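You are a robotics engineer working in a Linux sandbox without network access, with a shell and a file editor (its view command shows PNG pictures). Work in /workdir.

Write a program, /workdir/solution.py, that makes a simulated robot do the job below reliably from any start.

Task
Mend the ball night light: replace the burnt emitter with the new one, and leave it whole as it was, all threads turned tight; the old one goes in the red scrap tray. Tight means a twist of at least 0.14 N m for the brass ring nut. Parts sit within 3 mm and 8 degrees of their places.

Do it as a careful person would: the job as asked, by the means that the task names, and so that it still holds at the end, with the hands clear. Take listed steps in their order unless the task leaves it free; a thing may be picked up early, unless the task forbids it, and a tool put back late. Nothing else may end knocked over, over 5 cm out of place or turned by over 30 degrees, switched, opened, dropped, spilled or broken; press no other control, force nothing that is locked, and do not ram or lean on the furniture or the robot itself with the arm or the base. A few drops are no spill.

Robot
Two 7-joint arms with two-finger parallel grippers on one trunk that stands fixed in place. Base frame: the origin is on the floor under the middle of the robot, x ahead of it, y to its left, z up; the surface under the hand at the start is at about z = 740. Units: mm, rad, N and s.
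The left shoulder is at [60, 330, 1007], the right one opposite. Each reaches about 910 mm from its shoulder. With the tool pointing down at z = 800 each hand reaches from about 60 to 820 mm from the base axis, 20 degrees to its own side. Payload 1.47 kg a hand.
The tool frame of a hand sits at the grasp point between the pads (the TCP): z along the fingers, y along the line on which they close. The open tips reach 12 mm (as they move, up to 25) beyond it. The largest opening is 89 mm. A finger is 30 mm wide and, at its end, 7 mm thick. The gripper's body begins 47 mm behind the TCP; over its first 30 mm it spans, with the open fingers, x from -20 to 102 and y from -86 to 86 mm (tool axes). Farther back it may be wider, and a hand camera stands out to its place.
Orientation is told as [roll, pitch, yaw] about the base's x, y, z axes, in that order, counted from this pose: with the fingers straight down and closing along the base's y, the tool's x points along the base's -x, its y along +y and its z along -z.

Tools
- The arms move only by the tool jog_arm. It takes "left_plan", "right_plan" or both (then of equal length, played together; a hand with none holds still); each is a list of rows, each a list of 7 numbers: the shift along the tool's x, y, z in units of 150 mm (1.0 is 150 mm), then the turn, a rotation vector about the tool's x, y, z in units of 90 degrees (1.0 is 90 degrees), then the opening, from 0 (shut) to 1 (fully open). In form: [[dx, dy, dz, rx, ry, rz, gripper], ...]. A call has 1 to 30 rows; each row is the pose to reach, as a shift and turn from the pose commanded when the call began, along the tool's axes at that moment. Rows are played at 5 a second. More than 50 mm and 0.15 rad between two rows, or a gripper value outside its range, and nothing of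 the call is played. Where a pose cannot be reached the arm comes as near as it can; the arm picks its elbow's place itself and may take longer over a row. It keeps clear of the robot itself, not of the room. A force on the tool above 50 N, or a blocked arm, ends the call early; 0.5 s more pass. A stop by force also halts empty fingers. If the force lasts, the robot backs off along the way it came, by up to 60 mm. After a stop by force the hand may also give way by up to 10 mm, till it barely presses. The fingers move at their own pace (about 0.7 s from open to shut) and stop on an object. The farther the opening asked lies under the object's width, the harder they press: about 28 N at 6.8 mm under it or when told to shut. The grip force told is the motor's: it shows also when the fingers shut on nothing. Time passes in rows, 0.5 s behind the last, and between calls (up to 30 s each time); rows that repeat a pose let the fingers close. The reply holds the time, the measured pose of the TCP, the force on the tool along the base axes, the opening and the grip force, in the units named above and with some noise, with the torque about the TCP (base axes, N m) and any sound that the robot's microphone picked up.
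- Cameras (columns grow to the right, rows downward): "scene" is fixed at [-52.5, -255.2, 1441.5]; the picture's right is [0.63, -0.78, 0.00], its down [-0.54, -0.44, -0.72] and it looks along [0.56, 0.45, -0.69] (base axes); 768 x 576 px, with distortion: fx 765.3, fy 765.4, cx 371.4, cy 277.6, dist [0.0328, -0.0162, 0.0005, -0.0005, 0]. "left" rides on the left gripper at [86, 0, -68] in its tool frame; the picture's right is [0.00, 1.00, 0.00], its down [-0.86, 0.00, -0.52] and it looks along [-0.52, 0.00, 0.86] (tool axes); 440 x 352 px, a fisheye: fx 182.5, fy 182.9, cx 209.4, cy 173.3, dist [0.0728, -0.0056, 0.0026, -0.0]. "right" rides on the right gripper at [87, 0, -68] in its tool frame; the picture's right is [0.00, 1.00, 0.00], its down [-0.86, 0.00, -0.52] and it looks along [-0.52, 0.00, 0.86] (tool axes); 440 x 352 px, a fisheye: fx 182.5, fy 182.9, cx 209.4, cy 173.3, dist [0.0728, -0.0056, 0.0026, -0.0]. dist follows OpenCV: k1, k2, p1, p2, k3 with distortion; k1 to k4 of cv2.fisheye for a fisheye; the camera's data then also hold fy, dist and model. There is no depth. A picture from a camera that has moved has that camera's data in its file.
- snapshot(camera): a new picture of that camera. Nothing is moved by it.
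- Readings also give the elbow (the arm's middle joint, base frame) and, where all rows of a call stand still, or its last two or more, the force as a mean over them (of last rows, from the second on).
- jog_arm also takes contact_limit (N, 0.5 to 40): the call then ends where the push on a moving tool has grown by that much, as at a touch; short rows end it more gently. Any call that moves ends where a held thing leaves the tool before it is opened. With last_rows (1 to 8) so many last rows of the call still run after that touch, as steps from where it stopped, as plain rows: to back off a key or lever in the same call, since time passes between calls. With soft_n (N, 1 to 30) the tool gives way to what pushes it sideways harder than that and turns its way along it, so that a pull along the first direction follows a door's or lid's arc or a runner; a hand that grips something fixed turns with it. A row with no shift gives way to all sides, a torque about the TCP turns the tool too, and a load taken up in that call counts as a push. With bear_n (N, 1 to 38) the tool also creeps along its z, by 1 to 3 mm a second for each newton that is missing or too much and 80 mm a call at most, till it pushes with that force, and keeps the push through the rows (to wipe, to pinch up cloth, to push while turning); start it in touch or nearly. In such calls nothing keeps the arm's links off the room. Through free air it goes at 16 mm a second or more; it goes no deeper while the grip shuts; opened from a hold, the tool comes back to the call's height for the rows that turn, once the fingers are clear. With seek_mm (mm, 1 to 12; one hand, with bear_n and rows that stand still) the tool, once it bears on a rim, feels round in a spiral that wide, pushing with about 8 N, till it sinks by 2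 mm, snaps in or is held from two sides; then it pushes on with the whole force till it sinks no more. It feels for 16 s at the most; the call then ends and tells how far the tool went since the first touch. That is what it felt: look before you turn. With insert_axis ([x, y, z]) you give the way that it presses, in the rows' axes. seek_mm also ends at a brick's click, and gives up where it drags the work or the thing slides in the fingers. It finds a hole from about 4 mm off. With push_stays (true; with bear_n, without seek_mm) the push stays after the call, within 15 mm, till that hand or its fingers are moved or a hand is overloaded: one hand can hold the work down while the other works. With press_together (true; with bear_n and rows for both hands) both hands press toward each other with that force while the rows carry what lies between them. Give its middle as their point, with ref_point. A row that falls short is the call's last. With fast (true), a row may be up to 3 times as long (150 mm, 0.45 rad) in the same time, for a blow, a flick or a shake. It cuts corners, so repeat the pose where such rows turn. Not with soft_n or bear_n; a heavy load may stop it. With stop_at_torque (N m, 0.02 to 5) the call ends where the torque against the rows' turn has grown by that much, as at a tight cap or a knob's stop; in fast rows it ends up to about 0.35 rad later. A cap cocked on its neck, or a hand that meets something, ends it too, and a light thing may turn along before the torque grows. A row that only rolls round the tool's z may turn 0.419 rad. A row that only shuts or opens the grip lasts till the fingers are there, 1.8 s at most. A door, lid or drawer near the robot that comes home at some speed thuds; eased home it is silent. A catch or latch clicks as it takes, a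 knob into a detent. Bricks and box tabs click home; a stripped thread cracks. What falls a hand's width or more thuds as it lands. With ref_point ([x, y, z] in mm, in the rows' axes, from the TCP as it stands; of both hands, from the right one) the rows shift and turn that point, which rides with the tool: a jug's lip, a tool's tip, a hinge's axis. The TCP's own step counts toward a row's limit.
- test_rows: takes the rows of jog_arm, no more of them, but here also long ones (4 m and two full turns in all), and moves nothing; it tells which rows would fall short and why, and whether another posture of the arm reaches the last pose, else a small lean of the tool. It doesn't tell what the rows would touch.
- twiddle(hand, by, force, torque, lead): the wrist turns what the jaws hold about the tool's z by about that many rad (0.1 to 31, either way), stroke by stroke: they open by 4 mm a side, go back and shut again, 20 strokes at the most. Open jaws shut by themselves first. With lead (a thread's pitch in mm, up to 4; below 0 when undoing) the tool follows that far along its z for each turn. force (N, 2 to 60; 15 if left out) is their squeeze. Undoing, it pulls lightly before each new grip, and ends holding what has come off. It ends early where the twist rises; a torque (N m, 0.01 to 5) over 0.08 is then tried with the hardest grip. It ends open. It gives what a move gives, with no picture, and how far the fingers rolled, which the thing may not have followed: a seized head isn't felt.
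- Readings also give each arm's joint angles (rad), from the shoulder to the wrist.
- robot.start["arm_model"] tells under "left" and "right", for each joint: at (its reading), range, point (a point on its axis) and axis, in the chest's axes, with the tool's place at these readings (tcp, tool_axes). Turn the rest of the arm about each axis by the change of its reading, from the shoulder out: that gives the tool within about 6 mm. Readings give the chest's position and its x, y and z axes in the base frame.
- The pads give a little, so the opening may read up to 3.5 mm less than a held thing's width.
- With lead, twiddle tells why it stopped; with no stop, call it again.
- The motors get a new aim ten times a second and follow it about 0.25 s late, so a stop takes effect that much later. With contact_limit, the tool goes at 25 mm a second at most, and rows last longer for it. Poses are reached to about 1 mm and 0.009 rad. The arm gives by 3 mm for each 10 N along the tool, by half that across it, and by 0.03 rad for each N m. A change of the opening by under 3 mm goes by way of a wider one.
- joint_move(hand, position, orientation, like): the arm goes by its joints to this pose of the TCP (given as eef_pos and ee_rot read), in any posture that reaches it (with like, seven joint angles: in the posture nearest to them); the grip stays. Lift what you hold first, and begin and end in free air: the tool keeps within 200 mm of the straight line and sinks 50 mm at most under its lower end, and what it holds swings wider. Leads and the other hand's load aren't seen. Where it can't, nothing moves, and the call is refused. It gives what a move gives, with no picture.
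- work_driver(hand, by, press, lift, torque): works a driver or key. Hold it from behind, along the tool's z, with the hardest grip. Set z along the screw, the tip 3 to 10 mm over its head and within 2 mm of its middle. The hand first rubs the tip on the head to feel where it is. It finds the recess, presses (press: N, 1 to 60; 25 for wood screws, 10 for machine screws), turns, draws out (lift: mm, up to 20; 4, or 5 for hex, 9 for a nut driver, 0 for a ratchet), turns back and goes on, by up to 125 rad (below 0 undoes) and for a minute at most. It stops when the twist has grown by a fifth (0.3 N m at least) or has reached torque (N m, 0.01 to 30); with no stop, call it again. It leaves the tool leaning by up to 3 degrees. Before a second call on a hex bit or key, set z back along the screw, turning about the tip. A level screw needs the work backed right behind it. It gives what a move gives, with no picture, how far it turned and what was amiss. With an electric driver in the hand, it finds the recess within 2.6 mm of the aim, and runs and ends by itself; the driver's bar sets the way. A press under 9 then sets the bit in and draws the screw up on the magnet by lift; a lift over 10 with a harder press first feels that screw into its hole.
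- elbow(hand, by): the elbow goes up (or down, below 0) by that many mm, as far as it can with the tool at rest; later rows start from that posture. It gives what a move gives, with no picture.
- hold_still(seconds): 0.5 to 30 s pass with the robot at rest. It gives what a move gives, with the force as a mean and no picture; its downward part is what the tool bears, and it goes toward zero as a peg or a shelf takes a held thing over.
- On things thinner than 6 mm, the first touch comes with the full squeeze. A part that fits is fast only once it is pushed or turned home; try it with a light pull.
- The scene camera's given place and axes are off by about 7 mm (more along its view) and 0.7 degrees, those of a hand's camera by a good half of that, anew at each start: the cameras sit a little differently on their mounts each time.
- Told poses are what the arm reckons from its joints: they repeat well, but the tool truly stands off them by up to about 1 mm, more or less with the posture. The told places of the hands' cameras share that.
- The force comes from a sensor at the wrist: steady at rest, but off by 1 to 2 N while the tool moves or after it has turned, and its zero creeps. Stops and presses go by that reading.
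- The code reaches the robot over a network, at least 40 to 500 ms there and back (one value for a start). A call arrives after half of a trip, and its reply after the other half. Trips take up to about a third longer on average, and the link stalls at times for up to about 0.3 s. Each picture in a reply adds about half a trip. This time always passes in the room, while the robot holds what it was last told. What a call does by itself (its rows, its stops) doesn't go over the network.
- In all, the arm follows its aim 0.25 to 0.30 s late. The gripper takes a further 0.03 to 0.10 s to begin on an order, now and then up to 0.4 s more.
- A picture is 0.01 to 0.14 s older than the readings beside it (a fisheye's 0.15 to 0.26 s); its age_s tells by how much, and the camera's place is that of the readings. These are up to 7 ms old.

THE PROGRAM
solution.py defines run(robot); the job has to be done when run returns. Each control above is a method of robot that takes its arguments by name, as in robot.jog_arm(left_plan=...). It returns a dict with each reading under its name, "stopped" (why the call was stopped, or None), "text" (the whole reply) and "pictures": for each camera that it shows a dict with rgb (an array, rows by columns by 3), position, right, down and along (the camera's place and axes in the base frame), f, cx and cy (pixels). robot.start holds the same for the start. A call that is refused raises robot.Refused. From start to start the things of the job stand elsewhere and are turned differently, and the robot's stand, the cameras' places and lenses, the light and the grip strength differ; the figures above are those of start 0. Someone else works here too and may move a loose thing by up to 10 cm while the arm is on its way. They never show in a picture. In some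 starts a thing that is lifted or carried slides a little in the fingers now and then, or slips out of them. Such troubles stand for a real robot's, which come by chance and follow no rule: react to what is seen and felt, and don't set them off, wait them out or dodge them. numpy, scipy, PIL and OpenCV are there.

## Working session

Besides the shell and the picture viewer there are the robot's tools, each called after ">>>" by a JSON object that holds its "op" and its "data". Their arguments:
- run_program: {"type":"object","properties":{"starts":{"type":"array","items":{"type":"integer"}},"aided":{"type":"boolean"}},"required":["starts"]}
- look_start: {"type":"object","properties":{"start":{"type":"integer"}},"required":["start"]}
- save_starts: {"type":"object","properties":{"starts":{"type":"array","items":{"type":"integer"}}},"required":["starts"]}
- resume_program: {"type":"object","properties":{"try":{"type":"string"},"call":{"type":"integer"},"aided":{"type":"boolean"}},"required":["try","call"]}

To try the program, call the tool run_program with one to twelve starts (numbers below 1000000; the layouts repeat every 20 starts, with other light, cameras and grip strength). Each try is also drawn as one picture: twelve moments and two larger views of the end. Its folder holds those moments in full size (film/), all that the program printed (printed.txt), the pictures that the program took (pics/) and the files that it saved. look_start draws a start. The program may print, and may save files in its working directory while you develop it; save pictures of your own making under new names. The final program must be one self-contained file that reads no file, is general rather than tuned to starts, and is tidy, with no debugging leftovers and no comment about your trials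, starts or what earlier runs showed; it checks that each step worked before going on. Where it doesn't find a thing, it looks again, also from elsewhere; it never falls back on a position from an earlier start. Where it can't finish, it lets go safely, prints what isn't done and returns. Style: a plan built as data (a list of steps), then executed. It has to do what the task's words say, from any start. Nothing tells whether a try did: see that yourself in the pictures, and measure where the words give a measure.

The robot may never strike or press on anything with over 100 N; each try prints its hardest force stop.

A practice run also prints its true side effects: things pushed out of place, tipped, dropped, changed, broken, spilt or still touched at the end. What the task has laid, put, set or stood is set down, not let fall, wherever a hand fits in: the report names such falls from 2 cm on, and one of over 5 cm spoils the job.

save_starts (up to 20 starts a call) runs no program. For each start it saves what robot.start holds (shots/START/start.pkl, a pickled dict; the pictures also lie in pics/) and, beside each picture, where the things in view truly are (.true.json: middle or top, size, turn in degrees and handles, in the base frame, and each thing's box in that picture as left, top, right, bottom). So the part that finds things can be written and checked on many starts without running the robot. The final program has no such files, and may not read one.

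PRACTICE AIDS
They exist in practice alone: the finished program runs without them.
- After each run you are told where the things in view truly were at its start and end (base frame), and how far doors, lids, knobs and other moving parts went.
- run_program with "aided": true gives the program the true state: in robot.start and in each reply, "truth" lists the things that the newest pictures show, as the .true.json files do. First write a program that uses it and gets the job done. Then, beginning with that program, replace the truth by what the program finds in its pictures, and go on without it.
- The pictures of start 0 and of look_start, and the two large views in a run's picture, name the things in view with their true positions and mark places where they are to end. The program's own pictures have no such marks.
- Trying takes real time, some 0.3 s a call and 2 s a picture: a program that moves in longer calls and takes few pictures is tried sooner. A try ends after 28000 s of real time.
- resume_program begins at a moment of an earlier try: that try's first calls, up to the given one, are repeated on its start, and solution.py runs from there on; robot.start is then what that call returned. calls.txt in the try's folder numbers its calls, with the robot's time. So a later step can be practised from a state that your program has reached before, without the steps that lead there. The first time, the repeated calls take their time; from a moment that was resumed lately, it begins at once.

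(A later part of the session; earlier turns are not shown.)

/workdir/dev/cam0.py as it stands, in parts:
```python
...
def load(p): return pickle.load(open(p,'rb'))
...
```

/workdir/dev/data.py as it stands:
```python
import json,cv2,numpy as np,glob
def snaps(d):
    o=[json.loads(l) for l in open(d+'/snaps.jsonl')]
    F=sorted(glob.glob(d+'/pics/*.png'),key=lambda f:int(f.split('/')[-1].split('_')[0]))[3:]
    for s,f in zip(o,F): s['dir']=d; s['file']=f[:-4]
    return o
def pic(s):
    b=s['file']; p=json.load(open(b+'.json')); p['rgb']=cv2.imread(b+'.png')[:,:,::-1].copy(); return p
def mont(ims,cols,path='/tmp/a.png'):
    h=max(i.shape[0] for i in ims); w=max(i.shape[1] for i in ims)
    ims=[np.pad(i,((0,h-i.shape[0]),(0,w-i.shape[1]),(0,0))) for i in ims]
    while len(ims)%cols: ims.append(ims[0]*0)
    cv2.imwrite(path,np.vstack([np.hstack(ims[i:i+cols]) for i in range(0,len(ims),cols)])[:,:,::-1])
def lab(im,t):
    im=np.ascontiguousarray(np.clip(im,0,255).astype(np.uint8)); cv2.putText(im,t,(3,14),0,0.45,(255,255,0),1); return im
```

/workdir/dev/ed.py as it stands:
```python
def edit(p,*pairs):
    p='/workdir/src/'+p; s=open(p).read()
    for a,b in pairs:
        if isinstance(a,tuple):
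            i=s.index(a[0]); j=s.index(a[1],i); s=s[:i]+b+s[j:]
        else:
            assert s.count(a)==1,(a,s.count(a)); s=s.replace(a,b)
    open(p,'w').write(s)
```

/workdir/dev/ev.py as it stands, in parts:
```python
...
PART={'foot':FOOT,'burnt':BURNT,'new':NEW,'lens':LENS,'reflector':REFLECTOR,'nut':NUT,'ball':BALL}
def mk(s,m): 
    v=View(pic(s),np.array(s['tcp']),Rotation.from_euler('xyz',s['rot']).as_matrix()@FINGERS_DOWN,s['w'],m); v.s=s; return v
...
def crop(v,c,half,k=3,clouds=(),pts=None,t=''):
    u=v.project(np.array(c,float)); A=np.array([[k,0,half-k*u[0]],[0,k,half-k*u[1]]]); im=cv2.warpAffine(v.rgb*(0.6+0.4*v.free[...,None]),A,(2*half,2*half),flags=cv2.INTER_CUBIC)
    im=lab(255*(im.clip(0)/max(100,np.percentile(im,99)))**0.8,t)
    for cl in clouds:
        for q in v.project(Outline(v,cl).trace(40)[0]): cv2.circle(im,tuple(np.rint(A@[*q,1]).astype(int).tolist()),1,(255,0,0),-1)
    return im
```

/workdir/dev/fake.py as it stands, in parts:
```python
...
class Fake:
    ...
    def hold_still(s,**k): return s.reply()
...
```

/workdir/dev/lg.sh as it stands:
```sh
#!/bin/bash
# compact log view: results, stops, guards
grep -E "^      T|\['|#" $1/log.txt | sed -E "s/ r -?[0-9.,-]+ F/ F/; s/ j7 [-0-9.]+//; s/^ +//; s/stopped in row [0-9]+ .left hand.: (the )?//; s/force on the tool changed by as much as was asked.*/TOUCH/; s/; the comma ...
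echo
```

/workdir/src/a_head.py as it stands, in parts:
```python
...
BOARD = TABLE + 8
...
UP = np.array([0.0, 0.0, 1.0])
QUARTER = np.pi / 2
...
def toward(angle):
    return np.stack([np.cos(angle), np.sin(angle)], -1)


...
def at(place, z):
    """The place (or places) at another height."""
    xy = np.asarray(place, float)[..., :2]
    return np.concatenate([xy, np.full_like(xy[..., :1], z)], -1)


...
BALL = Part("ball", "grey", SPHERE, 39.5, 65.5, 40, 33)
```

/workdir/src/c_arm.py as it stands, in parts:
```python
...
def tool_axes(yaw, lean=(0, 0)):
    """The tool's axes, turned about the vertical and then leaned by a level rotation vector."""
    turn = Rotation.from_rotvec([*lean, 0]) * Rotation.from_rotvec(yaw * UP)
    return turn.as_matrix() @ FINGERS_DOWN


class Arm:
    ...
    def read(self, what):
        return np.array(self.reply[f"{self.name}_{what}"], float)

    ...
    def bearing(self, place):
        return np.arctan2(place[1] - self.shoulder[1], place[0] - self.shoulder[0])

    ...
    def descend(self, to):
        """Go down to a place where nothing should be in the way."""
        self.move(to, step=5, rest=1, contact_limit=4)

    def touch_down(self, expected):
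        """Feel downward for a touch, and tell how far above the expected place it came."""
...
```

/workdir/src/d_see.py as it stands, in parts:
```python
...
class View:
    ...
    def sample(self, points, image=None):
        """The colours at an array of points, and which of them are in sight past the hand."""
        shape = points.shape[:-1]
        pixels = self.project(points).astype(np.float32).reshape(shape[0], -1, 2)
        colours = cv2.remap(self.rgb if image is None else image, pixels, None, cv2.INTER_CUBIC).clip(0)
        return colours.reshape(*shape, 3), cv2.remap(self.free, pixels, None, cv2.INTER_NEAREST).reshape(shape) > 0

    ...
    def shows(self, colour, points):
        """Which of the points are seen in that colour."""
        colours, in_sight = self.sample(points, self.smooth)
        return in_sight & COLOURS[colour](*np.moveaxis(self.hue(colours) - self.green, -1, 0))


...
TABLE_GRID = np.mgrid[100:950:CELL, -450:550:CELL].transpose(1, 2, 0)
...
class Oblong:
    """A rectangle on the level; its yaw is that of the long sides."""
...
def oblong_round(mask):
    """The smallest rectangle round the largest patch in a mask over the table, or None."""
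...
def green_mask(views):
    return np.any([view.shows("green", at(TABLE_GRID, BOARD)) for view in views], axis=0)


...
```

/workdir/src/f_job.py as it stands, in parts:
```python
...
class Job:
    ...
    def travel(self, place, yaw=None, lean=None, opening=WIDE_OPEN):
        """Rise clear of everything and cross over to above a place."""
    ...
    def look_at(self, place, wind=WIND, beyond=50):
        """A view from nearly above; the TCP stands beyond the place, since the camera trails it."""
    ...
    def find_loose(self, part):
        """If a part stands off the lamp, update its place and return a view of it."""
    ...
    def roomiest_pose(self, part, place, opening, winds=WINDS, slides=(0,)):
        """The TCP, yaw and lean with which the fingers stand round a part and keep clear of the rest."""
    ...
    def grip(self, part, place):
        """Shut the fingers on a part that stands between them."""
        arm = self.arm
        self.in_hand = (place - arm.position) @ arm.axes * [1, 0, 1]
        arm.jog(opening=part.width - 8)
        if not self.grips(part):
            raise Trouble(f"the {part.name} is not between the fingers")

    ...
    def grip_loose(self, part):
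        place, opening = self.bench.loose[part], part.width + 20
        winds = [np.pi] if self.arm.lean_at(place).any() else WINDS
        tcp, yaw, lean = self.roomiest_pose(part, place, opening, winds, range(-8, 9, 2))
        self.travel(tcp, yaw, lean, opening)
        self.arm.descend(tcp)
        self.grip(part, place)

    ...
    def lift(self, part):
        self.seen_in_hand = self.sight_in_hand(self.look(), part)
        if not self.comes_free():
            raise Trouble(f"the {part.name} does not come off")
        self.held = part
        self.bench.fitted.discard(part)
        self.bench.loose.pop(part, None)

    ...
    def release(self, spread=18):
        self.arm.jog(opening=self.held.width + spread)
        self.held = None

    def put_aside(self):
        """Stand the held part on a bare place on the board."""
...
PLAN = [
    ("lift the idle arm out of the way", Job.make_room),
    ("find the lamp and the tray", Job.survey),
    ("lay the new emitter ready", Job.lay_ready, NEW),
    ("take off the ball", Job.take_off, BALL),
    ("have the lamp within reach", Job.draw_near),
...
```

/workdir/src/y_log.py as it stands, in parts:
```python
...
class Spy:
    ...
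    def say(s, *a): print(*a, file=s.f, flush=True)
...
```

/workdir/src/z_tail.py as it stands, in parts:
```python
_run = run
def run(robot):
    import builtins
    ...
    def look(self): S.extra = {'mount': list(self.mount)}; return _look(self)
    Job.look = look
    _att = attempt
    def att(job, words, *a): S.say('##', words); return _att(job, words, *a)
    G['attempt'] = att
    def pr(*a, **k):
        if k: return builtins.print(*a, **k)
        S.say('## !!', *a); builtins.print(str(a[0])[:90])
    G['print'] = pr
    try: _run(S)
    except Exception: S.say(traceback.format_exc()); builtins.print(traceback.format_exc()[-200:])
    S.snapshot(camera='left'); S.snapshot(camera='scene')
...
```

View /tmp/a.png

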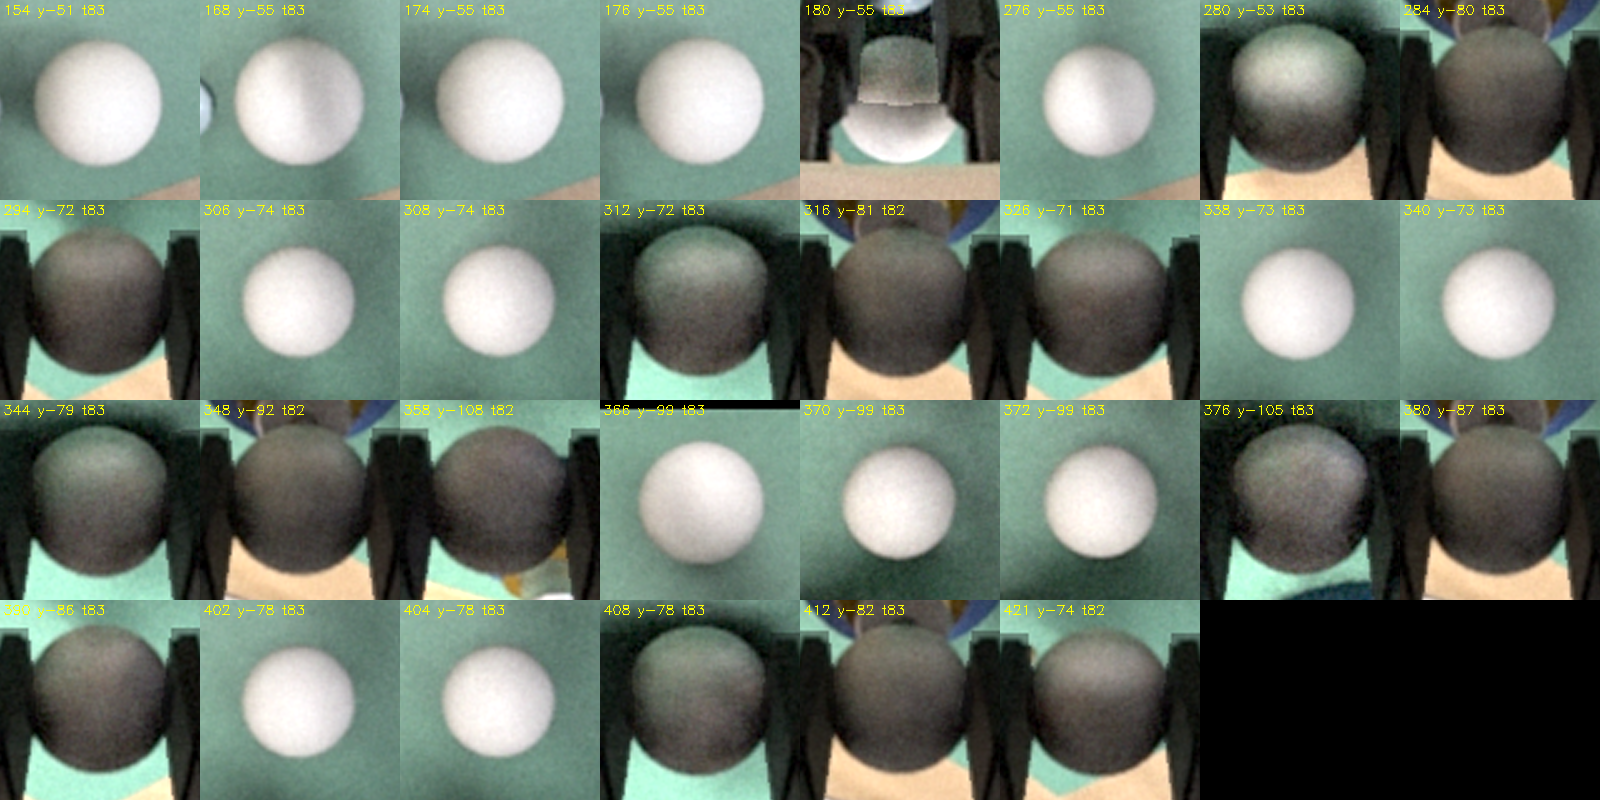

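```bash
cd /workdir && head -3 runs/021_start45/calls.txt | cut -c1-200; sed -n '274,279p' runs/021_start45/calls.txt | cut -c1-120; grep -E "^27[3-7] " runs/021_start45/log.txt | cut -c1-100; grep -E "T board|fit_mount" runs/021_start45/log.txt | head -3; cat dev/mk.sh; cat dev/fake.py | head -150
```

```text
1 1.7 s joint_move
2 5.1 s jog_arm
3 5.2 s snapshot
274 439.1 s jog_arm
275 444.1 s jog_arm
276 444.2 s snapshot
277 445.6 s jog_arm
278 449.4 s jog_arm
279 451.1 s jog_arm
273 screw_on  l t437.6 408.9,98.5,800.3 r 0.003,0.002,-2.204 F -0.1,0,0.2 Tz 0.0 w 69.6 g 0.0 j7 1.5
274 snap_on/pick/find_loose/look_at/travel  l t439.1 408.1,98.2,855.5 r 0.005,0.002,-2.204 F 0,-0.1,
275 snap_on/pick/find_loose/look_at/travel  l t444.1 420.8,339,855.2 r 0.005,0,1.194 F -0.1,-0.2,-0.
276 snap  snap_on/pick/find_loose/look_at
277 snap_on/pick/grip_loose/travel  l t445.6 402.6,291.7,854.5 r 0.002,0.003,1.194 F -0.2,0.1,0.2 Tz
    # fit_mount       [  -1.   -38.8 -102.7    0.     0.     0.     0. ] [400.  98.] -> [  -0.1  -34.5 -109.7    0.    -0.     0.     0. ] [408.3  98.4 748. ]
#!/bin/bash
cd /workdir; if [ "$1" = final ]; then cat src/[a-x]_*.py > solution.py; else cat src/[a-z]_*.py $2 > solution.py; fi; python -m pyflakes solution.py 2>/dev/null; python -c "exec(open('solution.py').read())"; wc -l solution.py
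"""toy kinematic robot + renderer for logic tests: python dev/fake.py LAYOUT SEED PTROUBLE"""
import sys,os,pickle,json,glob,copy,numpy as np,cv2
cv2.setNumThreads(1)
G={}; exec(compile(open('/workdir/solution.py').read(),'solution.py','exec'),G); globals().update({k:v for k,v in G.items() if k[0]!='_' and k!='print'})
class Fake:
    class Refused(Exception): pass
    def __init__(s,n,seed,pt):
        s.start=pickle.load(open(f'/workdir/shots/{n}/start.pkl','rb')); s.start.pop('truth',None); s.rng=np.random.default_rng(seed); s.pt=pt; T={}; s.ev=[]
        for f in glob.glob(f'/workdir/shots/{n}/pics/*.true.json'):
            for t in json.load(open(f))['things']:
                if 'centre' in t: T[t['name'].split()[-1]]=(np.array(t['centre']),np.radians(t['yaw']))
        s.b=b=Bench(); b.board=Oblong(T['board'][0][:2],T['board'][1],BOARD_HALF); b.tray=Oblong(T['tray'][0][:2],T['tray'][1],TRAY_HALF); b.foot=at(T['foot'][0],BOARD); s.fy=T['foot'][1]
        s.P={p:b.seat(p) for p in b.fitted}; s.P[NEW]=b.grounded(T['emitter'][0]); s.ey=T['emitter'][1]; s.on=set(b.fitted)
        s.p=np.array(s.start['left_eef_pos']); s.R=tool_axes(0); s.yaw=2*np.pi*(s.start["left_joint angles"][6]>0); s.w=89; s.h=None; s.nut=0; s.t=0; s.F=np.zeros(3); s.Tz=0; s.calls=0; s.pics=0
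        c=s.start['pictures']['left']; s.cp=(np.array(c['position'])-s.p)@s.R; s.ca=np.array([c[k] for k in('right','down','along')])@s.R
    def reply(s,stop=None,txt=''):
        r=dict(s.start); s.calls+=1; az=np.arctan2(s.p[1]-330,s.p[0]-60); j=s.yaw-az-np.pi; assert abs(j)<3.1 or s.calls<2,j
        r.update({'left_eef_pos':s.p.round(1).tolist(),'left_ee_rot':Rotation.from_matrix(s.R@FINGERS_DOWN).as_euler('xyz').round(3).tolist(),'left_grip_width':s.w,'left_ft_force':s.F.tolist(),'left_wrist_torque':[0,0,s.Tz],'left_joint angles':[0]*6+[j],'stopped':stop,'text':txt+'\n'+(stop or ''),'clock':round(s.t),'pictures':{}}); return r
    def joint_move(s,**k): return s.reply()
    def hold_still(s,**k): return s.reply()
    def floor(s,p,q,push=False):
        if apart(q,s.b.foot)<2.5:
            z=BOARD+p.seat
            if p is NEW and p not in s.on and not(push and abs(wrap(s.ey-s.fy,QUARTER))<.1): z+=6
            if p is NUT: z+=LEAD*(np.clip(s.nut,0,THREAD) if p in s.on else THREAD)
            return z
        if apart(q,s.b.foot)<20: return BOARD+p.seat+8
        for o,r in s.P.items():
            if o is not p and o not in s.on and apart(q,r)<p.radius+o.radius-3: return r[2]+o.height
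        return s.b.grounded(q)[2]
    def blocked(s,p,R,push):
        if s.h:
            q=p+R@s.off
            if q[2]<s.floor(s.h,q,push)-.01: return True
        B=Bench(); B.__dict__.update(s.b.__dict__); B.fitted=set(); B.loose={}; pts=B.obstacles(None); pts=[pts[apart(pts,s.b.foot)>30]]+[np.vstack([o.points(q),q+o.height*UP,q+[3,0,o.height-(o.height<16)*0],q+[0,3,o.height]]) for o,q in s.P.items() if o is not s.h]
        pts=np.vstack(pts); pts=pts[(apart(pts,p)<110)&(pts[:,2]>p[2]-36)]
        return len(pts) and clearance(pts,p,R,s.w+.2)<0
    def rnd(s,part,q,d):
        B=Bench(); B.__dict__.update(s.b.__dict__); B.loose={o:r for o,r in s.P.items() if o not in s.on}
        for _ in range(999):
            r=q+at(s.rng.uniform(0,d)*toward(s.rng.uniform(0,7)),0); d+=.1
            if B.room(r,part)>part.radius+12 and B.board.depth(r)>part.radius: return B.grounded(r)
    def drop(s,slip=False):
        p,q=s.h,s.P[s.h]; s.h=None
        if apart(q,s.b.foot)<2.5 and (not slip or (p not in(NEW,BALL,BURNT) and s.rng.random()<.6)):
            q[2]=s.floor(p,q)
            if p is NUT and p not in s.on: s.nut=THREAD
            s.on.add(p)
        elif slip or apart(q,s.b.foot)<50: s.P[p]=s.rnd(p,q,40)
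        else:
            if q[2]-s.b.grounded(q)[2]>15: s.ev.append('FALL '+p.name)
            s.P[p]=s.b.grounded(q)
    def jog_arm(s,left_plan,contact_limit=None,bear_n=None,stop_at_torque=None,**k):
        p0,R0=s.p.copy(),s.R.copy(); txt=''; assert len(left_plan)<=30; s.t+=.8; s.F=np.zeros(3); last=np.zeros(6)
        if s.rng.random()<s.pt:
            c=[o for o in s.P if o not in s.on and o is not s.h and o is not BURNT and(apart(s.P[o],s.p)>5 or s.p[2]>800)]
            if c: o=min(c,key=lambda o:apart(s.P[o],s.p)); s.P[o]=s.rnd(o,s.P[o],100); s.ev.append('move '+o.name)
        for row in left_plan:
            row=np.array(row); assert 0<=row[6]<=1 and np.linalg.norm(row[:3]-last[:3])*150<=50; last=row
            p=p0+R0@row[:3]*150; R=R0@Rotation.from_rotvec(row[3:6]*QUARTER).as_matrix(); s.t+=.2
            if bear_n:
                p=s.p.copy()
                while not s.blocked(p-.5*UP,R,bear_n>6): p-=.5*UP
            elif p[2]<s.p[2]-.6 and s.blocked(p,R,False):
                for i in range(99):
                    if not s.blocked(p,R,False): break
                    p=p+.5*UP
                s.p=p
                if s.h: s.P[s.h]=p+R@s.off
                if not contact_limit: s.ev.append('HIT')
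                return s.reply('touch')
            d=Rotation.from_matrix(R@s.R.T).as_rotvec()@-R[:,2]; s.yaw+=d; dp=p-s.p; s.p,s.R=p,R
            if s.h:
                h=s.h; q=s.P[h]=p+R@s.off
                if h is NEW: s.ey+=d
                if h is NUT and h in s.on:
                    s.nut=min(THREAD+.01,s.nut+d); s.Tz=-min(0,s.nut)*.55
                    if stop_at_torque and s.Tz>stop_at_torque: return s.reply('torque')
                    if s.nut<THREAD and apart(dp,(0,0))>2:
                        s.b.foot=s.b.foot+at(dp,0)
                        for o in s.on-{NUT}: s.P[o]=s.b.seat(o)
                if h in s.on and q[2]>s.floor(h,q)+3:
                    if h is NUT and s.nut<THREAD: s.F[2]=-9
                    else: s.on.discard(h)
                elif h in(NEW,BALL) and h not in s.on and bear_n and q[2]<BOARD+h.seat+1: s.on.add(h); txt='heard: snap'
                if h not in s.on and np.linalg.norm(dp)>2 and s.rng.random()<s.pt/2: s.ev.append('slip '+h.name); s.drop(True); s.w=row[6]*89; return s.reply('left the tool')
            w=row[6]*89
            if s.h and w>s.h.width: s.drop(); s.Tz=0
            if not s.h:
                for o,q in sorted(s.P.items(),key=lambda e:-e[0].width):
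                    l=(q-p)@R
                    if w<o.width<=s.w and abs(l[0])<15 and abs(l[1])<8 and abs(l[2]-o.hold)<6: s.h=o; s.off=l*[1,0,1]; s.w=o.width; break
                else: s.w=w
        return s.reply(None,txt)
    def snapshot(s,camera):
        r=s.reply(); s.pics+=1
        if camera!='left': return r
        c=dict(s.start['pictures']['left']); c['position']=(s.p+s.R@s.cp).tolist(); c['right'],c['down'],c['along']=(s.ca@s.R.T).tolist()
        v=View(c,s.p,s.R,s.w,np.r_[s.ca@s.cp+[1,-1,1],.003,-.002,.002,0]); im=np.full((704,880,3),(150,118,88),np.uint8)
        def poly(pts,col,hull=True):
            if hull and unit(pts.mean(0)-v.origin)@v.axes[2]<.2: return
            u=np.rint((v.project(pts)*2+.5).clip(-3000,3000)*16).astype(np.int32); cv2.fillPoly(im,[cv2.convexHull(u) if hull else u],col,cv2.LINE_8,4)
        b=s.b; poly(at(b.board.border(200),BOARD),(80,110,88),False); poly(np.vstack([at(b.tray.border(40),z) for z in(BOARD,TRAY_RIM)]),(150,48,40)); poly(FOOT.points(b.foot),(50,55,76)); poly(np.vstack([b.foot+at(20*circle(30),z) for z in(15,36)]),(150,143,136))
        poly(np.vstack([b.foot+at(8.5*toward(s.fy+np.arange(.5,4)*QUARTER),z) for z in(40,44)]),(220,210,200))
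        for o,q in sorted(s.P.items(),key=lambda e:e[1][2]+e[0].height):
            poly(o.points(q),(150,120,50) if o is NUT else (130,124,118) if o is REFLECTOR else (200,190,181))
            if o in(NEW,BURNT):
                poly(q+at(4*circle(20),12),(200,160,60) if o is NEW else (40,38,36))
                for k in range(4): poly(q+at(8.3*toward(s.ey+k*QUARTER)+circle(9),10),(30,30,30))
        im=cv2.resize(im,(440,352),interpolation=cv2.INTER_AREA); im[cv2.dilate(v.free,np.ones((5,5)))==0]=15
        c['rgb']=(im+s.rng.normal(0,1.5,im.shape)).clip(0,255).astype(np.uint8); r['pictures']={'left':c}; return r
if __name__=='__main__':
    n,seed,pt=int(sys.argv[1]),int(sys.argv[2]),float(sys.argv[3]); d=f'/tmp/fk{n}_{seed}'; os.makedirs(d,exist_ok=True); os.chdir(d)
    F=Fake(n,seed,pt); out=sys.stdout; sys.stdout=open('printed.txt','w'); G['run'](F); sys.stdout.close(); sys.stdout=out
    ok=F.on=={NEW,LENS,REFLECTOR,NUT,BALL} and F.nut<-.26 and F.b.tray.depth(F.P[BURNT])>5 and not F.h; L=open('printed.txt').read().strip().split('\n')
    print(n,seed,'OK' if ok else 'FAIL',round(F.t),F.calls,F.pics,len(L)-1,len(F.ev),[e for e in F.ev if e[0] in "HF"],"" if ok and "mended" in L[-1] else (F.ev[-3:],L[-3:-1]))
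```

```bash
cd /workdir && python - <<'E'
exec(open('dev/ed.py').read())
edit('z_tail.py',("    def att(job, words, *a): S.say('##', words); return _att(job, words, *a)\n",
"""    def att(job, words, *a):
        S.say('##', words); b = job.bench
        pickle.dump({'k': S.k, 'words': words, 'job': {k: v for k, v in job.__dict__.items() if k in ('mount', 'told_mount', 'undone')},
            'board': b.board and b.board.__dict__, 'tray': b.tray and b.tray.__dict__, 'foot': b.foot, 'bare': b.bare, 'fitted': [p.name for p in b.fitted], 'loose': {p.name: v for p, v in b.loose.items()},
            'start': {'arm_model': S.start['arm_model'], 'pictures': {'left': {k: v for k, v in S.start['pictures']['left'].items() if k != 'rgb'}}}}, open('state_%03d.pkl' % S.k, 'wb'))
        return _att(job, words, *a)
"""),
("    try: _run(S)\n","""    try:
        if 'STATE' in G:
            st = pickle.loads(zlib.decompress(base64.b64decode(G['STATE']))); P = {p.name: p for p in G.values() if isinstance(p, Part)}
            S.start = {**robot.start, **st['start']}; S.k = st['k']
            if 'left_eef_pos' not in S.start: S.start.update({k: v for k, v in S.hold_still(seconds=0.5).items() if k != 'pictures'})
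            job = Job(S); job.__dict__.update(st['job']); b = job.bench
            b.board, b.tray, b.foot, b.bare = Oblong(**st['board']), Oblong(**st['tray']), st['foot'], st['bare']
            b.fitted = {P[n] for n in st['fitted']}; b.loose = {P[n]: v for n, v in st['loose'].items()}
            if 'experiment' in G: G['experiment'](job, S)
            else:
                for step in PLAN[[s[0] for s in PLAN].index(st['words']):][:G['STEPS']]:
                    if not att(job, *step): break
        else: _run(S)
"""),("_run = run\n","import pickle, zlib, base64\n_run = run\n"))
E
cat > dev/res.py <<'E'
"""python dev/res.py RUN_DIR WORDS_PREFIX [exp.py | nsteps] -> dev build that resumes at that step"""
import sys,glob,pickle,zlib,base64,os
sts=[pickle.load(open(f,'rb')) for f in sorted(glob.glob(sys.argv[1]+'/state_*.pkl'))]
st=[s for s in sts if s['words'].startswith(sys.argv[2])][0]; a=sys.argv[3] if len(sys.argv)>3 else '99'
open('/tmp/state.py','w').write('\nSTATE=%r\n'%base64.b64encode(zlib.compress(pickle.dumps(st)))+('STEPS=%s\n'%a if a.isdigit() else open(a).read()))
os.system('dev/mk.sh dev /tmp/state.py'); print('call',st['k'])
E
cat > /tmp/mkstate.py <<'E'
exec(open('dev/ev.py').read())
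def make(d,lay,k,words,fitted,loose):
    S=[s for s in snaps(d) if s['cam']=='left']; m=np.array(S[9]['mount']); V=[mk(s,m) for s in S if 'survey' in s['tag']]
    bare=green_mask(V); T=[s for s in S if s['k']<=k+3][-1]['T']; s0=pickle.load(open('shots/%d/start.pkl'%lay,'rb'))
    st={'k':k,'words':words,'job':{'mount':m,'told_mount':m,'undone':0.},'board':oblong_round(bare).__dict__,'tray':next(filter(None,map(tray_in,V))).__dict__,'foot':at(T['foot'][:2],748.)+[.5,.5,0],'bare':bare,
     'fitted':[PART[n].name for n in fitted],'loose':{PART[n].name:(at(T[n][:2],748.) if n!='new' else None) for n in loose},'start':{'arm_model':s0['arm_model'],'pictures':{'left':{k:v for k,v in s0['pictures']['left'].items() if k!='rgb'}}}}
    pickle.dump(st,open(d+'/state_%03d.pkl'%k,'wb')); print(st['board'],st['loose'])
make('runs/021_start45',5,274,'snap on the ball',['new','lens','reflector','nut'],['ball','burnt'])
E
python /tmp/mkstate.py
cat > /tmp/exp.py <<'E'
def experiment(job,S):
    arm,b=job.arm,job.bench
    job.find_loose(BALL); job.grip_loose(BALL); job.lift(BALL); job.put_aside()
    for n in range(3):
        job.find_loose(BALL); p=b.loose[BALL]
        for w in (0.5,2.1,3.7,5.3):
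            job.look_at(p,w,beyond=-10)
        tcp,yaw,lean=job.roomiest_pose(BALL,p,60,[np.pi]); job.travel(tcp,yaw,lean,60); arm.descend(tcp); job.grip(BALL,p); job.lift(BALL)
        lean=0.7*toward(arm.bearing(p)-QUARTER); c=p+19.5*UP; tcp=c-tool_axes(yaw,lean)@[0,0,13.5]
        job.travel(tcp,yaw,lean); job.look(); arm.touch_down(tcp); job.release(); job.look(); b.loose[BALL]=p
E
python dev/res.py runs/021_start45 snap /tmp/exp.py
```

```text
{'middle': array([378.97,  61.51]), 'yaw': np.float64(1.5532542178525992), 'half': array([277.52, 119.  ])} {'ball': array([402., 292., 748.]), 'burnt emitter': array([417., -35., 748.])}
1213 solution.py
call 274
```

>>> {"op": "resume_program", "data": {"try": "021_start45", "call": 274, "aided": true}}

```text
start 45: the program ran to its end; ended at 588 s after 87 calls; force stops 0; side effects: none; picture: runs/022_start45/film.png
truly, at the start (base frame, mm): night light foot middle [408.0, 99.0, 770.0], turned -109.0 degrees; silver reflector middle [408.0, 99.0, 803.0], turned -109.0 degrees; new emitter middle [316.0, -144.0, 755.0], turned -91.0 degrees; brass ring nut middle [408.0, 99.0, 783.0], turned -109.0 degrees; night light ball middle [408.0, 99.0, 834.0], turned -109.0 degrees; red scrap tray top [416.0, -34.0, 752.0], turned 139.0 degrees; red scrap tray middle [416.0, -34.0, 759.0], turned 139.0 degrees; green project board middle [379.0, 62.0, 748.0], turned -91.0 degrees; night light leaflet middle [706.0, 142.0, 873.0], turned -78.0 degrees
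truly, at the end (base frame, mm): night light foot middle [408.0, 99.0, 770.0], turned -109.0 degrees; silver reflector middle [408.0, 98.0, 803.0], turned -109.0 degrees; brass ring nut middle [408.0, 99.0, 783.0], turned 117.0 degrees; night light ball middle [335.0, 195.0, 768.0], turned -36.0 degrees; burnt emitter middle [417.0, -35.0, 759.0], turned -99.0 degrees; red scrap tray top [417.0, -34.0, 752.0], turned 139.0 degrees; green project board middle [379.0, 62.0, 748.0], turned -91.0 degrees; red scrap tray middle [417.0, -34.0, 759.0], turned 139.0 degrees; night light leaflet middle [706.0, 142.0, 873.0], turned -78.0 degrees
```

```bash
cd /workdir && dev/lg.sh runs/022_start45 | cut -c1-250; cat > /tmp/b.py <<'E'
exec(open('dev/ev.py').read())
import data
d='runs/022_start45'
print(sorted(os.listdir(d+'/pics'))[:8])
E
python /tmp/b.py; wc -l runs/022_start45/snaps.jsonl; ls runs/022_start45/pics/*.png | wc -l
```

```text
# fit ball [402. 292. 748.] -> [402.5 292.3 748.] 1.00
# roomiest_pose ball [402.5 292.3 748.] -> [402.5 292.3 781.] 1.19 [-0. -0.] | ball 401 292 769 -76 83 746
# fit ball [402. 292.5 747.9] -> [402.4 292.9 747.9] 1.00
# sight_in_hand ball -> -0.54
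# roomiest_pose ball [338. 190. 748.] -> [338. 190. 781.] 0.83 [-0. -0.] | ball 337 189 851 -96 83 828 | burnt 417 -35 759 -99 0 752
287 experiment/put_aside/lower/touch_down l t463.7 338.4,190.7,780.3 F 0.2,0,0.4 Tz 0.0 w 39.6 g 16.6 ['TOUCH
# touch_down [338.4 190.4 781.4] -> -1.10 | ball 335 192 768 -61 83 742
# fit ball [338. 190. 748.] -> [335.3 192.6 748.] 1.00
# roomiest_pose ball [335.3 192.6 748.] -> [335.3 192.6 781.] 2.68 [-0. -0.] | ball 335 193 768 -60 83 742
# fit ball [335.4 192.8 748.2] -> [335.7 193.1 748.2] 0.95
# sight_in_hand ball -> 0.20 | ball 335 192 853 -37 89 824
309 experiment/touch_down l t501.4 327.8,196.5,778.1 F -0.2,-0.3,0.3 Tz 0.01 w 39.2 g 16.9 ['TOUCH
# touch_down [327.5 196.5 777.8] -> 0.27 | ball 336 194 768 -41 83 738
# fit ball [335.3 192.6 748.] -> [337.5 194.6 748.] 1.00
# roomiest_pose ball [337.5 194.6 748.] -> [337.5 194.6 781.] 2.69 [-0. -0.] | ball 337 195 768 -39 85 739
# fit ball [337.4 194.7 747.9] -> [337.1 195.4 747.9] 0.92
# sight_in_hand ball -> -0.54 | ball 336 194 853 -36 93 832
332 experiment/touch_down l t542.9 329.5,198.2,777.9 F -0.1,-0.2,0.5 Tz 0.01 w 39.6 g 17.3 ['TOUCH
# touch_down [329.7 198.4 777.8] -> 0.07 | ball 334 194 768 -36 97 744
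# fit ball [337.5 194.6 748.] -> [335.4 194. 748.] 1.00
# roomiest_pose ball [335.4 194. 748.] -> [335.4 194. 781.] 2.68 [-0. -0.] | ball 335 194 768 -35 96 745
# fit ball [335.6 194.4 748.] -> [335.7 194.7 748.] 0.97
# sight_in_hand ball -> -0.03 | ball 335 194 852 -37 99 821
357 experiment/touch_down l t586.7 327.9,197.7,777.9 F -0.2,-0.3,0.2 Tz 0.01 w 39.6 g 16.9 ['TOUCH
# touch_down [327.6 197.9 777.8] -> 0.07 | ball 335 195 768 -36 97 737
['318_left.json', '318_left.png', '322_left.json', '322_left.png', '326_left.json', '326_left.png', '334_left.json', '334_left.png']
29 runs/022_start45/snaps.jsonl
29
```

```bash
cd /workdir && sed -i "s/))\[3:\]/))[-len(o):] if not glob.glob(d+'\/pics\/000_*') else sorted(glob.glob(d+'\/pics\/*.png'),key=lambda f:int(f.split('\/')[-1].split('_')[0]))[3:]/" dev/data.py && cat > /tmp/b.py <<'E'
exec(open('dev/ev.py').read())
S=snaps('runs/022_start45'); ims=[]
for s in S:
    if s['cam']!='left' or 'ball' not in s['T']: continue
    t=s['T']['ball']; v=mk(s,np.array(s['mount'])); c=np.array(t[:3],float)
    if np.linalg.norm(c-v.origin)<175 and v.sample(c[None])[1][0]:
        ims.append(crop(v,c,90,2.2,t='%d y%d t%d az%d'%(s['k'],t[3],t[4],np.degrees(np.arctan2(*(v.origin-c)[1::-1])))))
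print(len(ims)); mont(ims[:32],8)
E
python /tmp/b.py
```

```text
16
```

View /tmp/a.png

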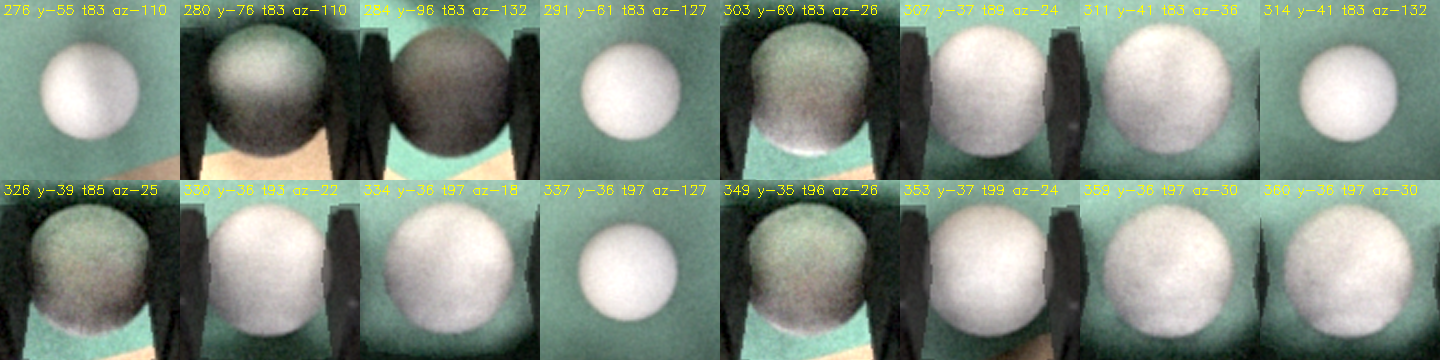

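```bash
cd /workdir && sed -i 's/np.linalg.norm(c-v.origin)<175/np.linalg.norm(c-v.origin)>=175/; s/90,2.2/90,3.5/; s/\[:32\],8/[:32],4/' /tmp/b.py && python /tmp/b.py
```

```text
12
```

View /tmp/a.png

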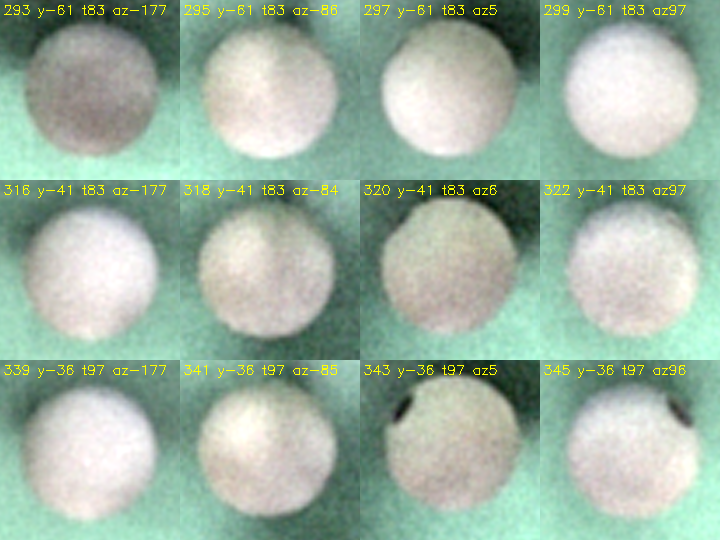

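```bash
cd /workdir
dev/lg.sh runs/021_start32 | sed -n '/## lay the new/,$p' | cut -c1-200 | head -24; grep -E "T (board|tray|foot)" runs/021_start32/log.txt | head -4;  cat > /tmp/b.py <<'E'
exec(open('dev/ev.py').read())
S=snaps('runs/021_start32'); ims=[]; m=np.array(S[12]['mount'])
V=[mk(s,m) for s in S if 'survey' in s['tag']]; print(oblong_round(green_mask(V)))
t=S[-3]['T']['new']; print(t)
for s in S[:22]:
    if s['cam']!='left': continue
    v=mk(s,m); c=np.array(t[:3],float)
    if v.sample(c[None])[1][0]:
        ims.append(crop(v,c,110,np.linalg.norm(c-v.origin)/45,t='%d az%d'%(s['k'],np.degrees(np.arctan2(*(v.origin-c)[1::-1])))))
print(len(ims)); mont(ims[:12],6)
E
python /tmp/b.py; dev/lg.sh runs/021_start51 | sed -n '/## snap on/,$p' | cut -c1-160 | head -14
```

```text
## lay the new emitter ready
# find_spots new -> [582. -76.] [788. 114.] [746. 86.] [786. 88.] [462. -58.] [762. 108.]
# fit new [582. -76. 748.] -> [581.2 -75.1 748.] 0.77
# fit new [582. -76. 740.] -> [582.7 -73.5 740.] 1.00
# shows_dome [582.7 -73.5 740.] -> True
# roomiest_pose new [582.7 -73.5 740.] -> [582.7 -73.5 768.5] 1.34 [-0. -0.]
19 lay_ready/grip_loose/descend l t40.8 583.5,-73.8,771.1 F -0.8,0.1,1.3 Tz 0.02 w 43.7 g 0.0 ['TOUCH
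## !! Could not lay the new emitter ready: TOUCH
# fit foot [708.3 34.1 748.] -> [708.2 34.6 748.] 1.00
# tray_in -> [700. -170.] 90 [45. 35.]
# fit new [582.7 -73.5 740.] -> [582.5 -73.8 740.] 1.00
# shows_dome [582.5 -73.8 740.] -> True
# fit new [582.5 -73.8 740.] -> [582.5 -73.8 740.] 1.00
# shows_dome [582.5 -73.8 740.] -> True
# roomiest_pose new [582.5 -73.8 740.] -> [582.5 -73.8 768.5] 1.34 [-0. -0.]
31 lay_ready/grip_loose/descend l t61.6 582.8,-73.9,771.2 F -0.6,0.2,0.8 Tz 0.0 w 44.0 g 0.1 ['TOUCH
## !! Could not lay the new emitter ready: TOUCH
# fit foot [708.2 34.6 748.] -> [708.5 34.4 748.] 1.00
# tray_in -> [700. -169.] 90 [45. 35.]
# fit new [582.5 -73.8 740.] -> [582.5 -73.5 740.] 1.00
# shows_dome [582.5 -73.5 740.] -> True
# fit new [582.5 -73.5 740.] -> [582.6 -73.7 740.] 1.00
# shows_dome [582.6 -73.7 740.] -> True
# roomiest_pose new [582.6 -73.7 740.] -> [582.6 -73.7 768.5] 1.34 [-0. -0.]
      T board 718 39 748 -92 0 740
Oblong(middle=array([715.92,  40.2 ]), yaw=np.float64(1.5349143590057686), half=array([278.18, 121.26]))
[582.0, -75.0, 751.0, 117.0, 37, 738.0]
15
## snap on the ball | nut 455 65 783 117 0 775 | board 413 108 748 -90 0 740 | tray 463 -82 759 -90 0 748
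# fit ball [404.5 168.3 748.] -> [405. 168.2 748.] 1.00
# roomiest_pose ball [405. 168.2 748.] -> [405. 168.2 781.] 0.86 [-0. -0.] | ball 405 167 770 -93 3 749
# fit ball [404.7 167.5 747.8] -> [405.1 168. 747.8] 1.00
# sight_in_hand ball -> -0.64 | ball 455 65 852 -103 6 830
# fit foot [454.6 65.2 748.] -> [454.3 65.1 748.] 1.00
# fit ball [454.3 64.6 830.1] -> [455.2 65.6 830.1] 0.87
# sight_in_hand ball -> -1.36
413 snap_on/set_on/lower/touch_down l t816.5 455.3,65.4,848.2 F 1.3,-0.1,-0.1 Tz 0.0 w 39.4 g 19.9 ['TOUCH
# touch_down [454.5 65.3 846.4] -> 1.80
## !! Could not snap on the ball: the ball does not snap on
# roomiest_pose ball [356. 6. 748.] -> [356. 6. 781.] 0.47 [-0. -0.] | reflector 454 65 803 -104 0 784 | ball 355 6 851 -117 6 829 | board 412 108 748 -90 0 740
421 recover/put_aside/lower/touch_down l t833.5 355.9,6.3,778.9 F -0.1,-0.3,0 Tz 0.0 w 39.4 g 19.5 ['TOUCH
# touch_down [356.3 6.1 780.9] -> -2.00 | ball 354 7 768 -117 0 748
```

View /tmp/a.png

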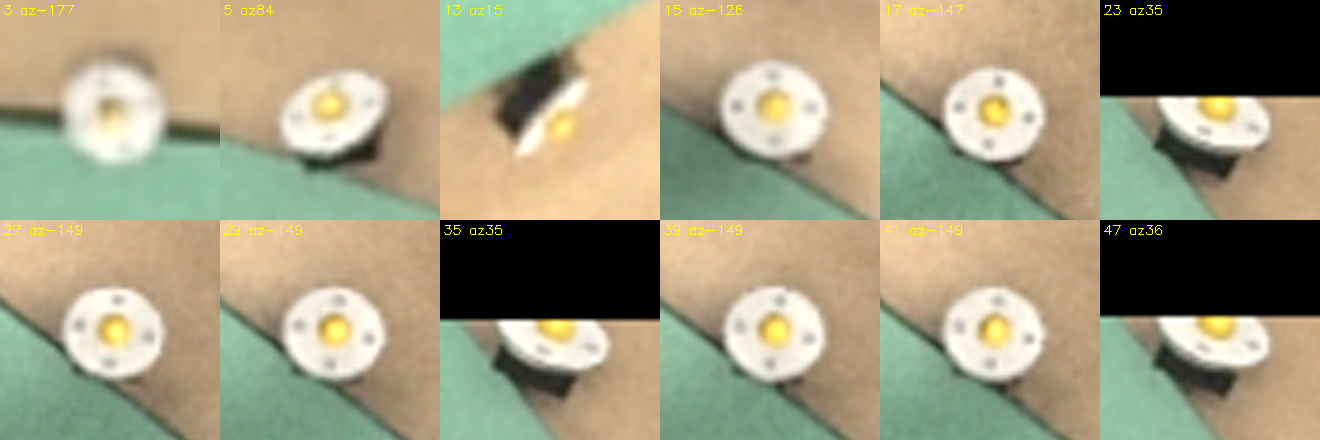

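```bash
cd /workdir && f(){ sed -E 's/ r [-0-9.,]+//; s/ j7 [-0-9.]+//; s/ l t/ t/; s/[a-z_]+\///g; s/\{.*\}//; s/stopped in row/STOP/' | cut -c1-105; }; grep -E "^(40[3-9]|41[0-6]) " runs/021_start51/log.txt | f; grep -h "snap_on/press" runs/02[01]_start*/log.txt | grep bear_n | f; sed -n '/## take off the ball/,/## have the/p' runs/021_start51/log.txt | f | grep -E "T ball|touch|grip "
```

```text
403 travel  t797 404.3,168.5,855.4 F -0.1,0,0.4 Tz 0.0 w 60.1 g 0.0  
404 descend  t801.1 405.8,168,780.9 F 0,0,0 Tz 0.0 w 60.1 g 0.1  
405 grip  t803.2 404.9,167.8,780.7 F -0.2,-0.1,0 Tz 0.0 w 39.4 g 19.2  
406 snap  lift
407 comes_free  t806.1 405.4,167.9,790.8 F -0.3,-0.1,-0.2 Tz 0.0 w 39.4 g 19.6  
408 travel  t808.1 404.8,168,863.2 F 0.2,-0.2,0.3 Tz 0.0 w 39.4 g 19.5  
409 travel  t810.2 454.5,64.8,863 F -0.4,-0.1,0.1 Tz 0.01 w 39.4 g 19.5  
410 snap  find_lamp
411 travel  t812.4 454.8,64.9,863 F -0.3,-0.5,0.2 Tz 0.0 w 39.4 g 18.6  
412 descend  t813.8 454.3,66,858 F 0.1,0.4,-0.2 Tz 0.0 w 39.4 g 18.7  
413 touch_down  t816.5 455.3,65.4,848.2 F 1.3,-0.1,-0.1 Tz 0.0 w 39.4 g 19.9  ['STOP 9 (left hand): the f
414 press  t819.6 455.5,65.2,844.5 F 0.7,0.1,6.8 Tz 0.0 w 39.4 g 19.6  
415 press  t820.8 455.5,65.5,844.7 F 1.4,-1,3.1 Tz -0.01 w 39.4 g 19.1  
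416 travel  t822.2 454.9,65.7,861.7 F -0.2,0.1,-0.2 Tz -0.01 w 39.4 g 19.5  
262 press  t452.2 350.5,54,839.1 F -2.9,2.6,7.2 Tz 0.0 w 39.6 g 12.3  
261 press  t435.1 447.6,212.4,840.1 F -1.6,0.9,7.8 Tz 0.0 w 39.1 g 27.3  
300 press  t479.7 402.5,92.7,839.6 F -1.7,1.2,6.9 Tz 0.02 w 39.6 g 16.8  
289 press  t580.5 501.9,28.3,836.8 F -3.5,1.7,8.1 Tz 0.01 w 39.2 g 17.0  
272 press  t547 435.2,116.6,841.7 F -2.7,0.6,7.3 Tz 0.0 w 39.7 g 27.0  
267 press  t486 391.7,108.7,845.9 F -1.6,1.2,7.1 Tz -0.01 w 39.7 g 22.1  
267 press  t444.9 423.9,114.7,844.4 F -1.4,0.9,6.7 Tz -0.01 w 39.6 g 16.7  
289 press  t464.1 409.4,97,854.3 F -0.2,0.1,6.9 Tz 0.01 w 39.2 g 16.2  
321 press  t506.1 410.3,98.9,854.5 F -0.3,0,6.9 Tz 0.0 w 39.2 g 18.3  
353 press  t548.2 410.2,97.8,853.8 F 0,0,6.8 Tz 0.0 w 39.2 g 17.6  
385 press  t589.6 409.1,97.7,854.1 F 0.1,0.2,6.8 Tz 0.0 w 39.2 g 17.9  
417 press  t631.6 410.3,98.5,854.8 F -0.2,0.2,6.9 Tz 0.0 w 39.2 g 17.9  
265 press  t446 452.1,63.4,845.1 F -2.7,0.9,7.7 Tz 0.01 w 39.6 g 19.3  
317 press  t594.4 375.8,97.6,845.7 F -2.4,2,6.6 Tz -0.01 w 39.6 g 16.7  
414 press  t819.6 455.5,65.2,844.5 F 0.7,0.1,6.8 Tz 0.0 w 39.4 g 19.6  
444 press  t874.1 454.7,65,846 F -1,2,6.1 Tz -0.01 w 39.8 g 18.8  
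269 press  t438 366.2,92.7,847.7 F -2.8,1.9,6.7 Tz -0.01 w 39.8 g 18.3  
299 press  t487.9 459.3,120.3,845.7 F -2.3,0.6,7 Tz 0.0 w 39.6 g 25.0  
266 press  t450 449.1,62.5,845.4 F -0.8,0.7,6.8 Tz 0.0 w 39.5 g 27.0  
21 grip  t45.5 453.6,64.9,846.4 F 0.3,-0.2,0.1 Tz 0.01 w 39.4 g 19.4  
      T ball 405 168 851 -93 0 831
29 touch_down  t60.9 404,167.8,780.3 F 0.3,0.2,0.4 Tz 0.01 w 39.4 g 18.9  ['STOP 11 (left hand): the forc
    # touch_down  [403.8 167.8 780.6] -> -0.30
```

```bash
cd /workdir && cat > /tmp/b.py <<'E'
exec(open('dev/ev.py').read())
ims=[]
for d in sorted(glob.glob('runs/021_*')):
    S=snaps(d); m=np.array(S[12]['mount']); V=[mk(s,m) for s in S if 'survey' in s['tag']]; P=at(TABLE_GRID,BOARD)
    g=np.sum([v.shows('green',P) for v in V],0); n=np.sum([v.sample(P)[1] for v in V],0); b=oblong_round(g>0)
    im=np.dstack([255*(g>0),255*(g>0.5*n),255*g/np.maximum(n,1)])
    i,j=((b.middle-TABLE_GRID[0,0])/2).astype(int); im=np.pad(im,((80,80),(160,160),(0,0)))[i+10:i+150,j+10:j+310]
    ims.append(lab(cv2.resize(im.astype(np.uint8),None,fx=1.5,fy=1.5,interpolation=cv2.INTER_NEAREST),d[-2:]))
mont(ims,3)
E
python /tmp/b.py
```

```text
(no output)
```

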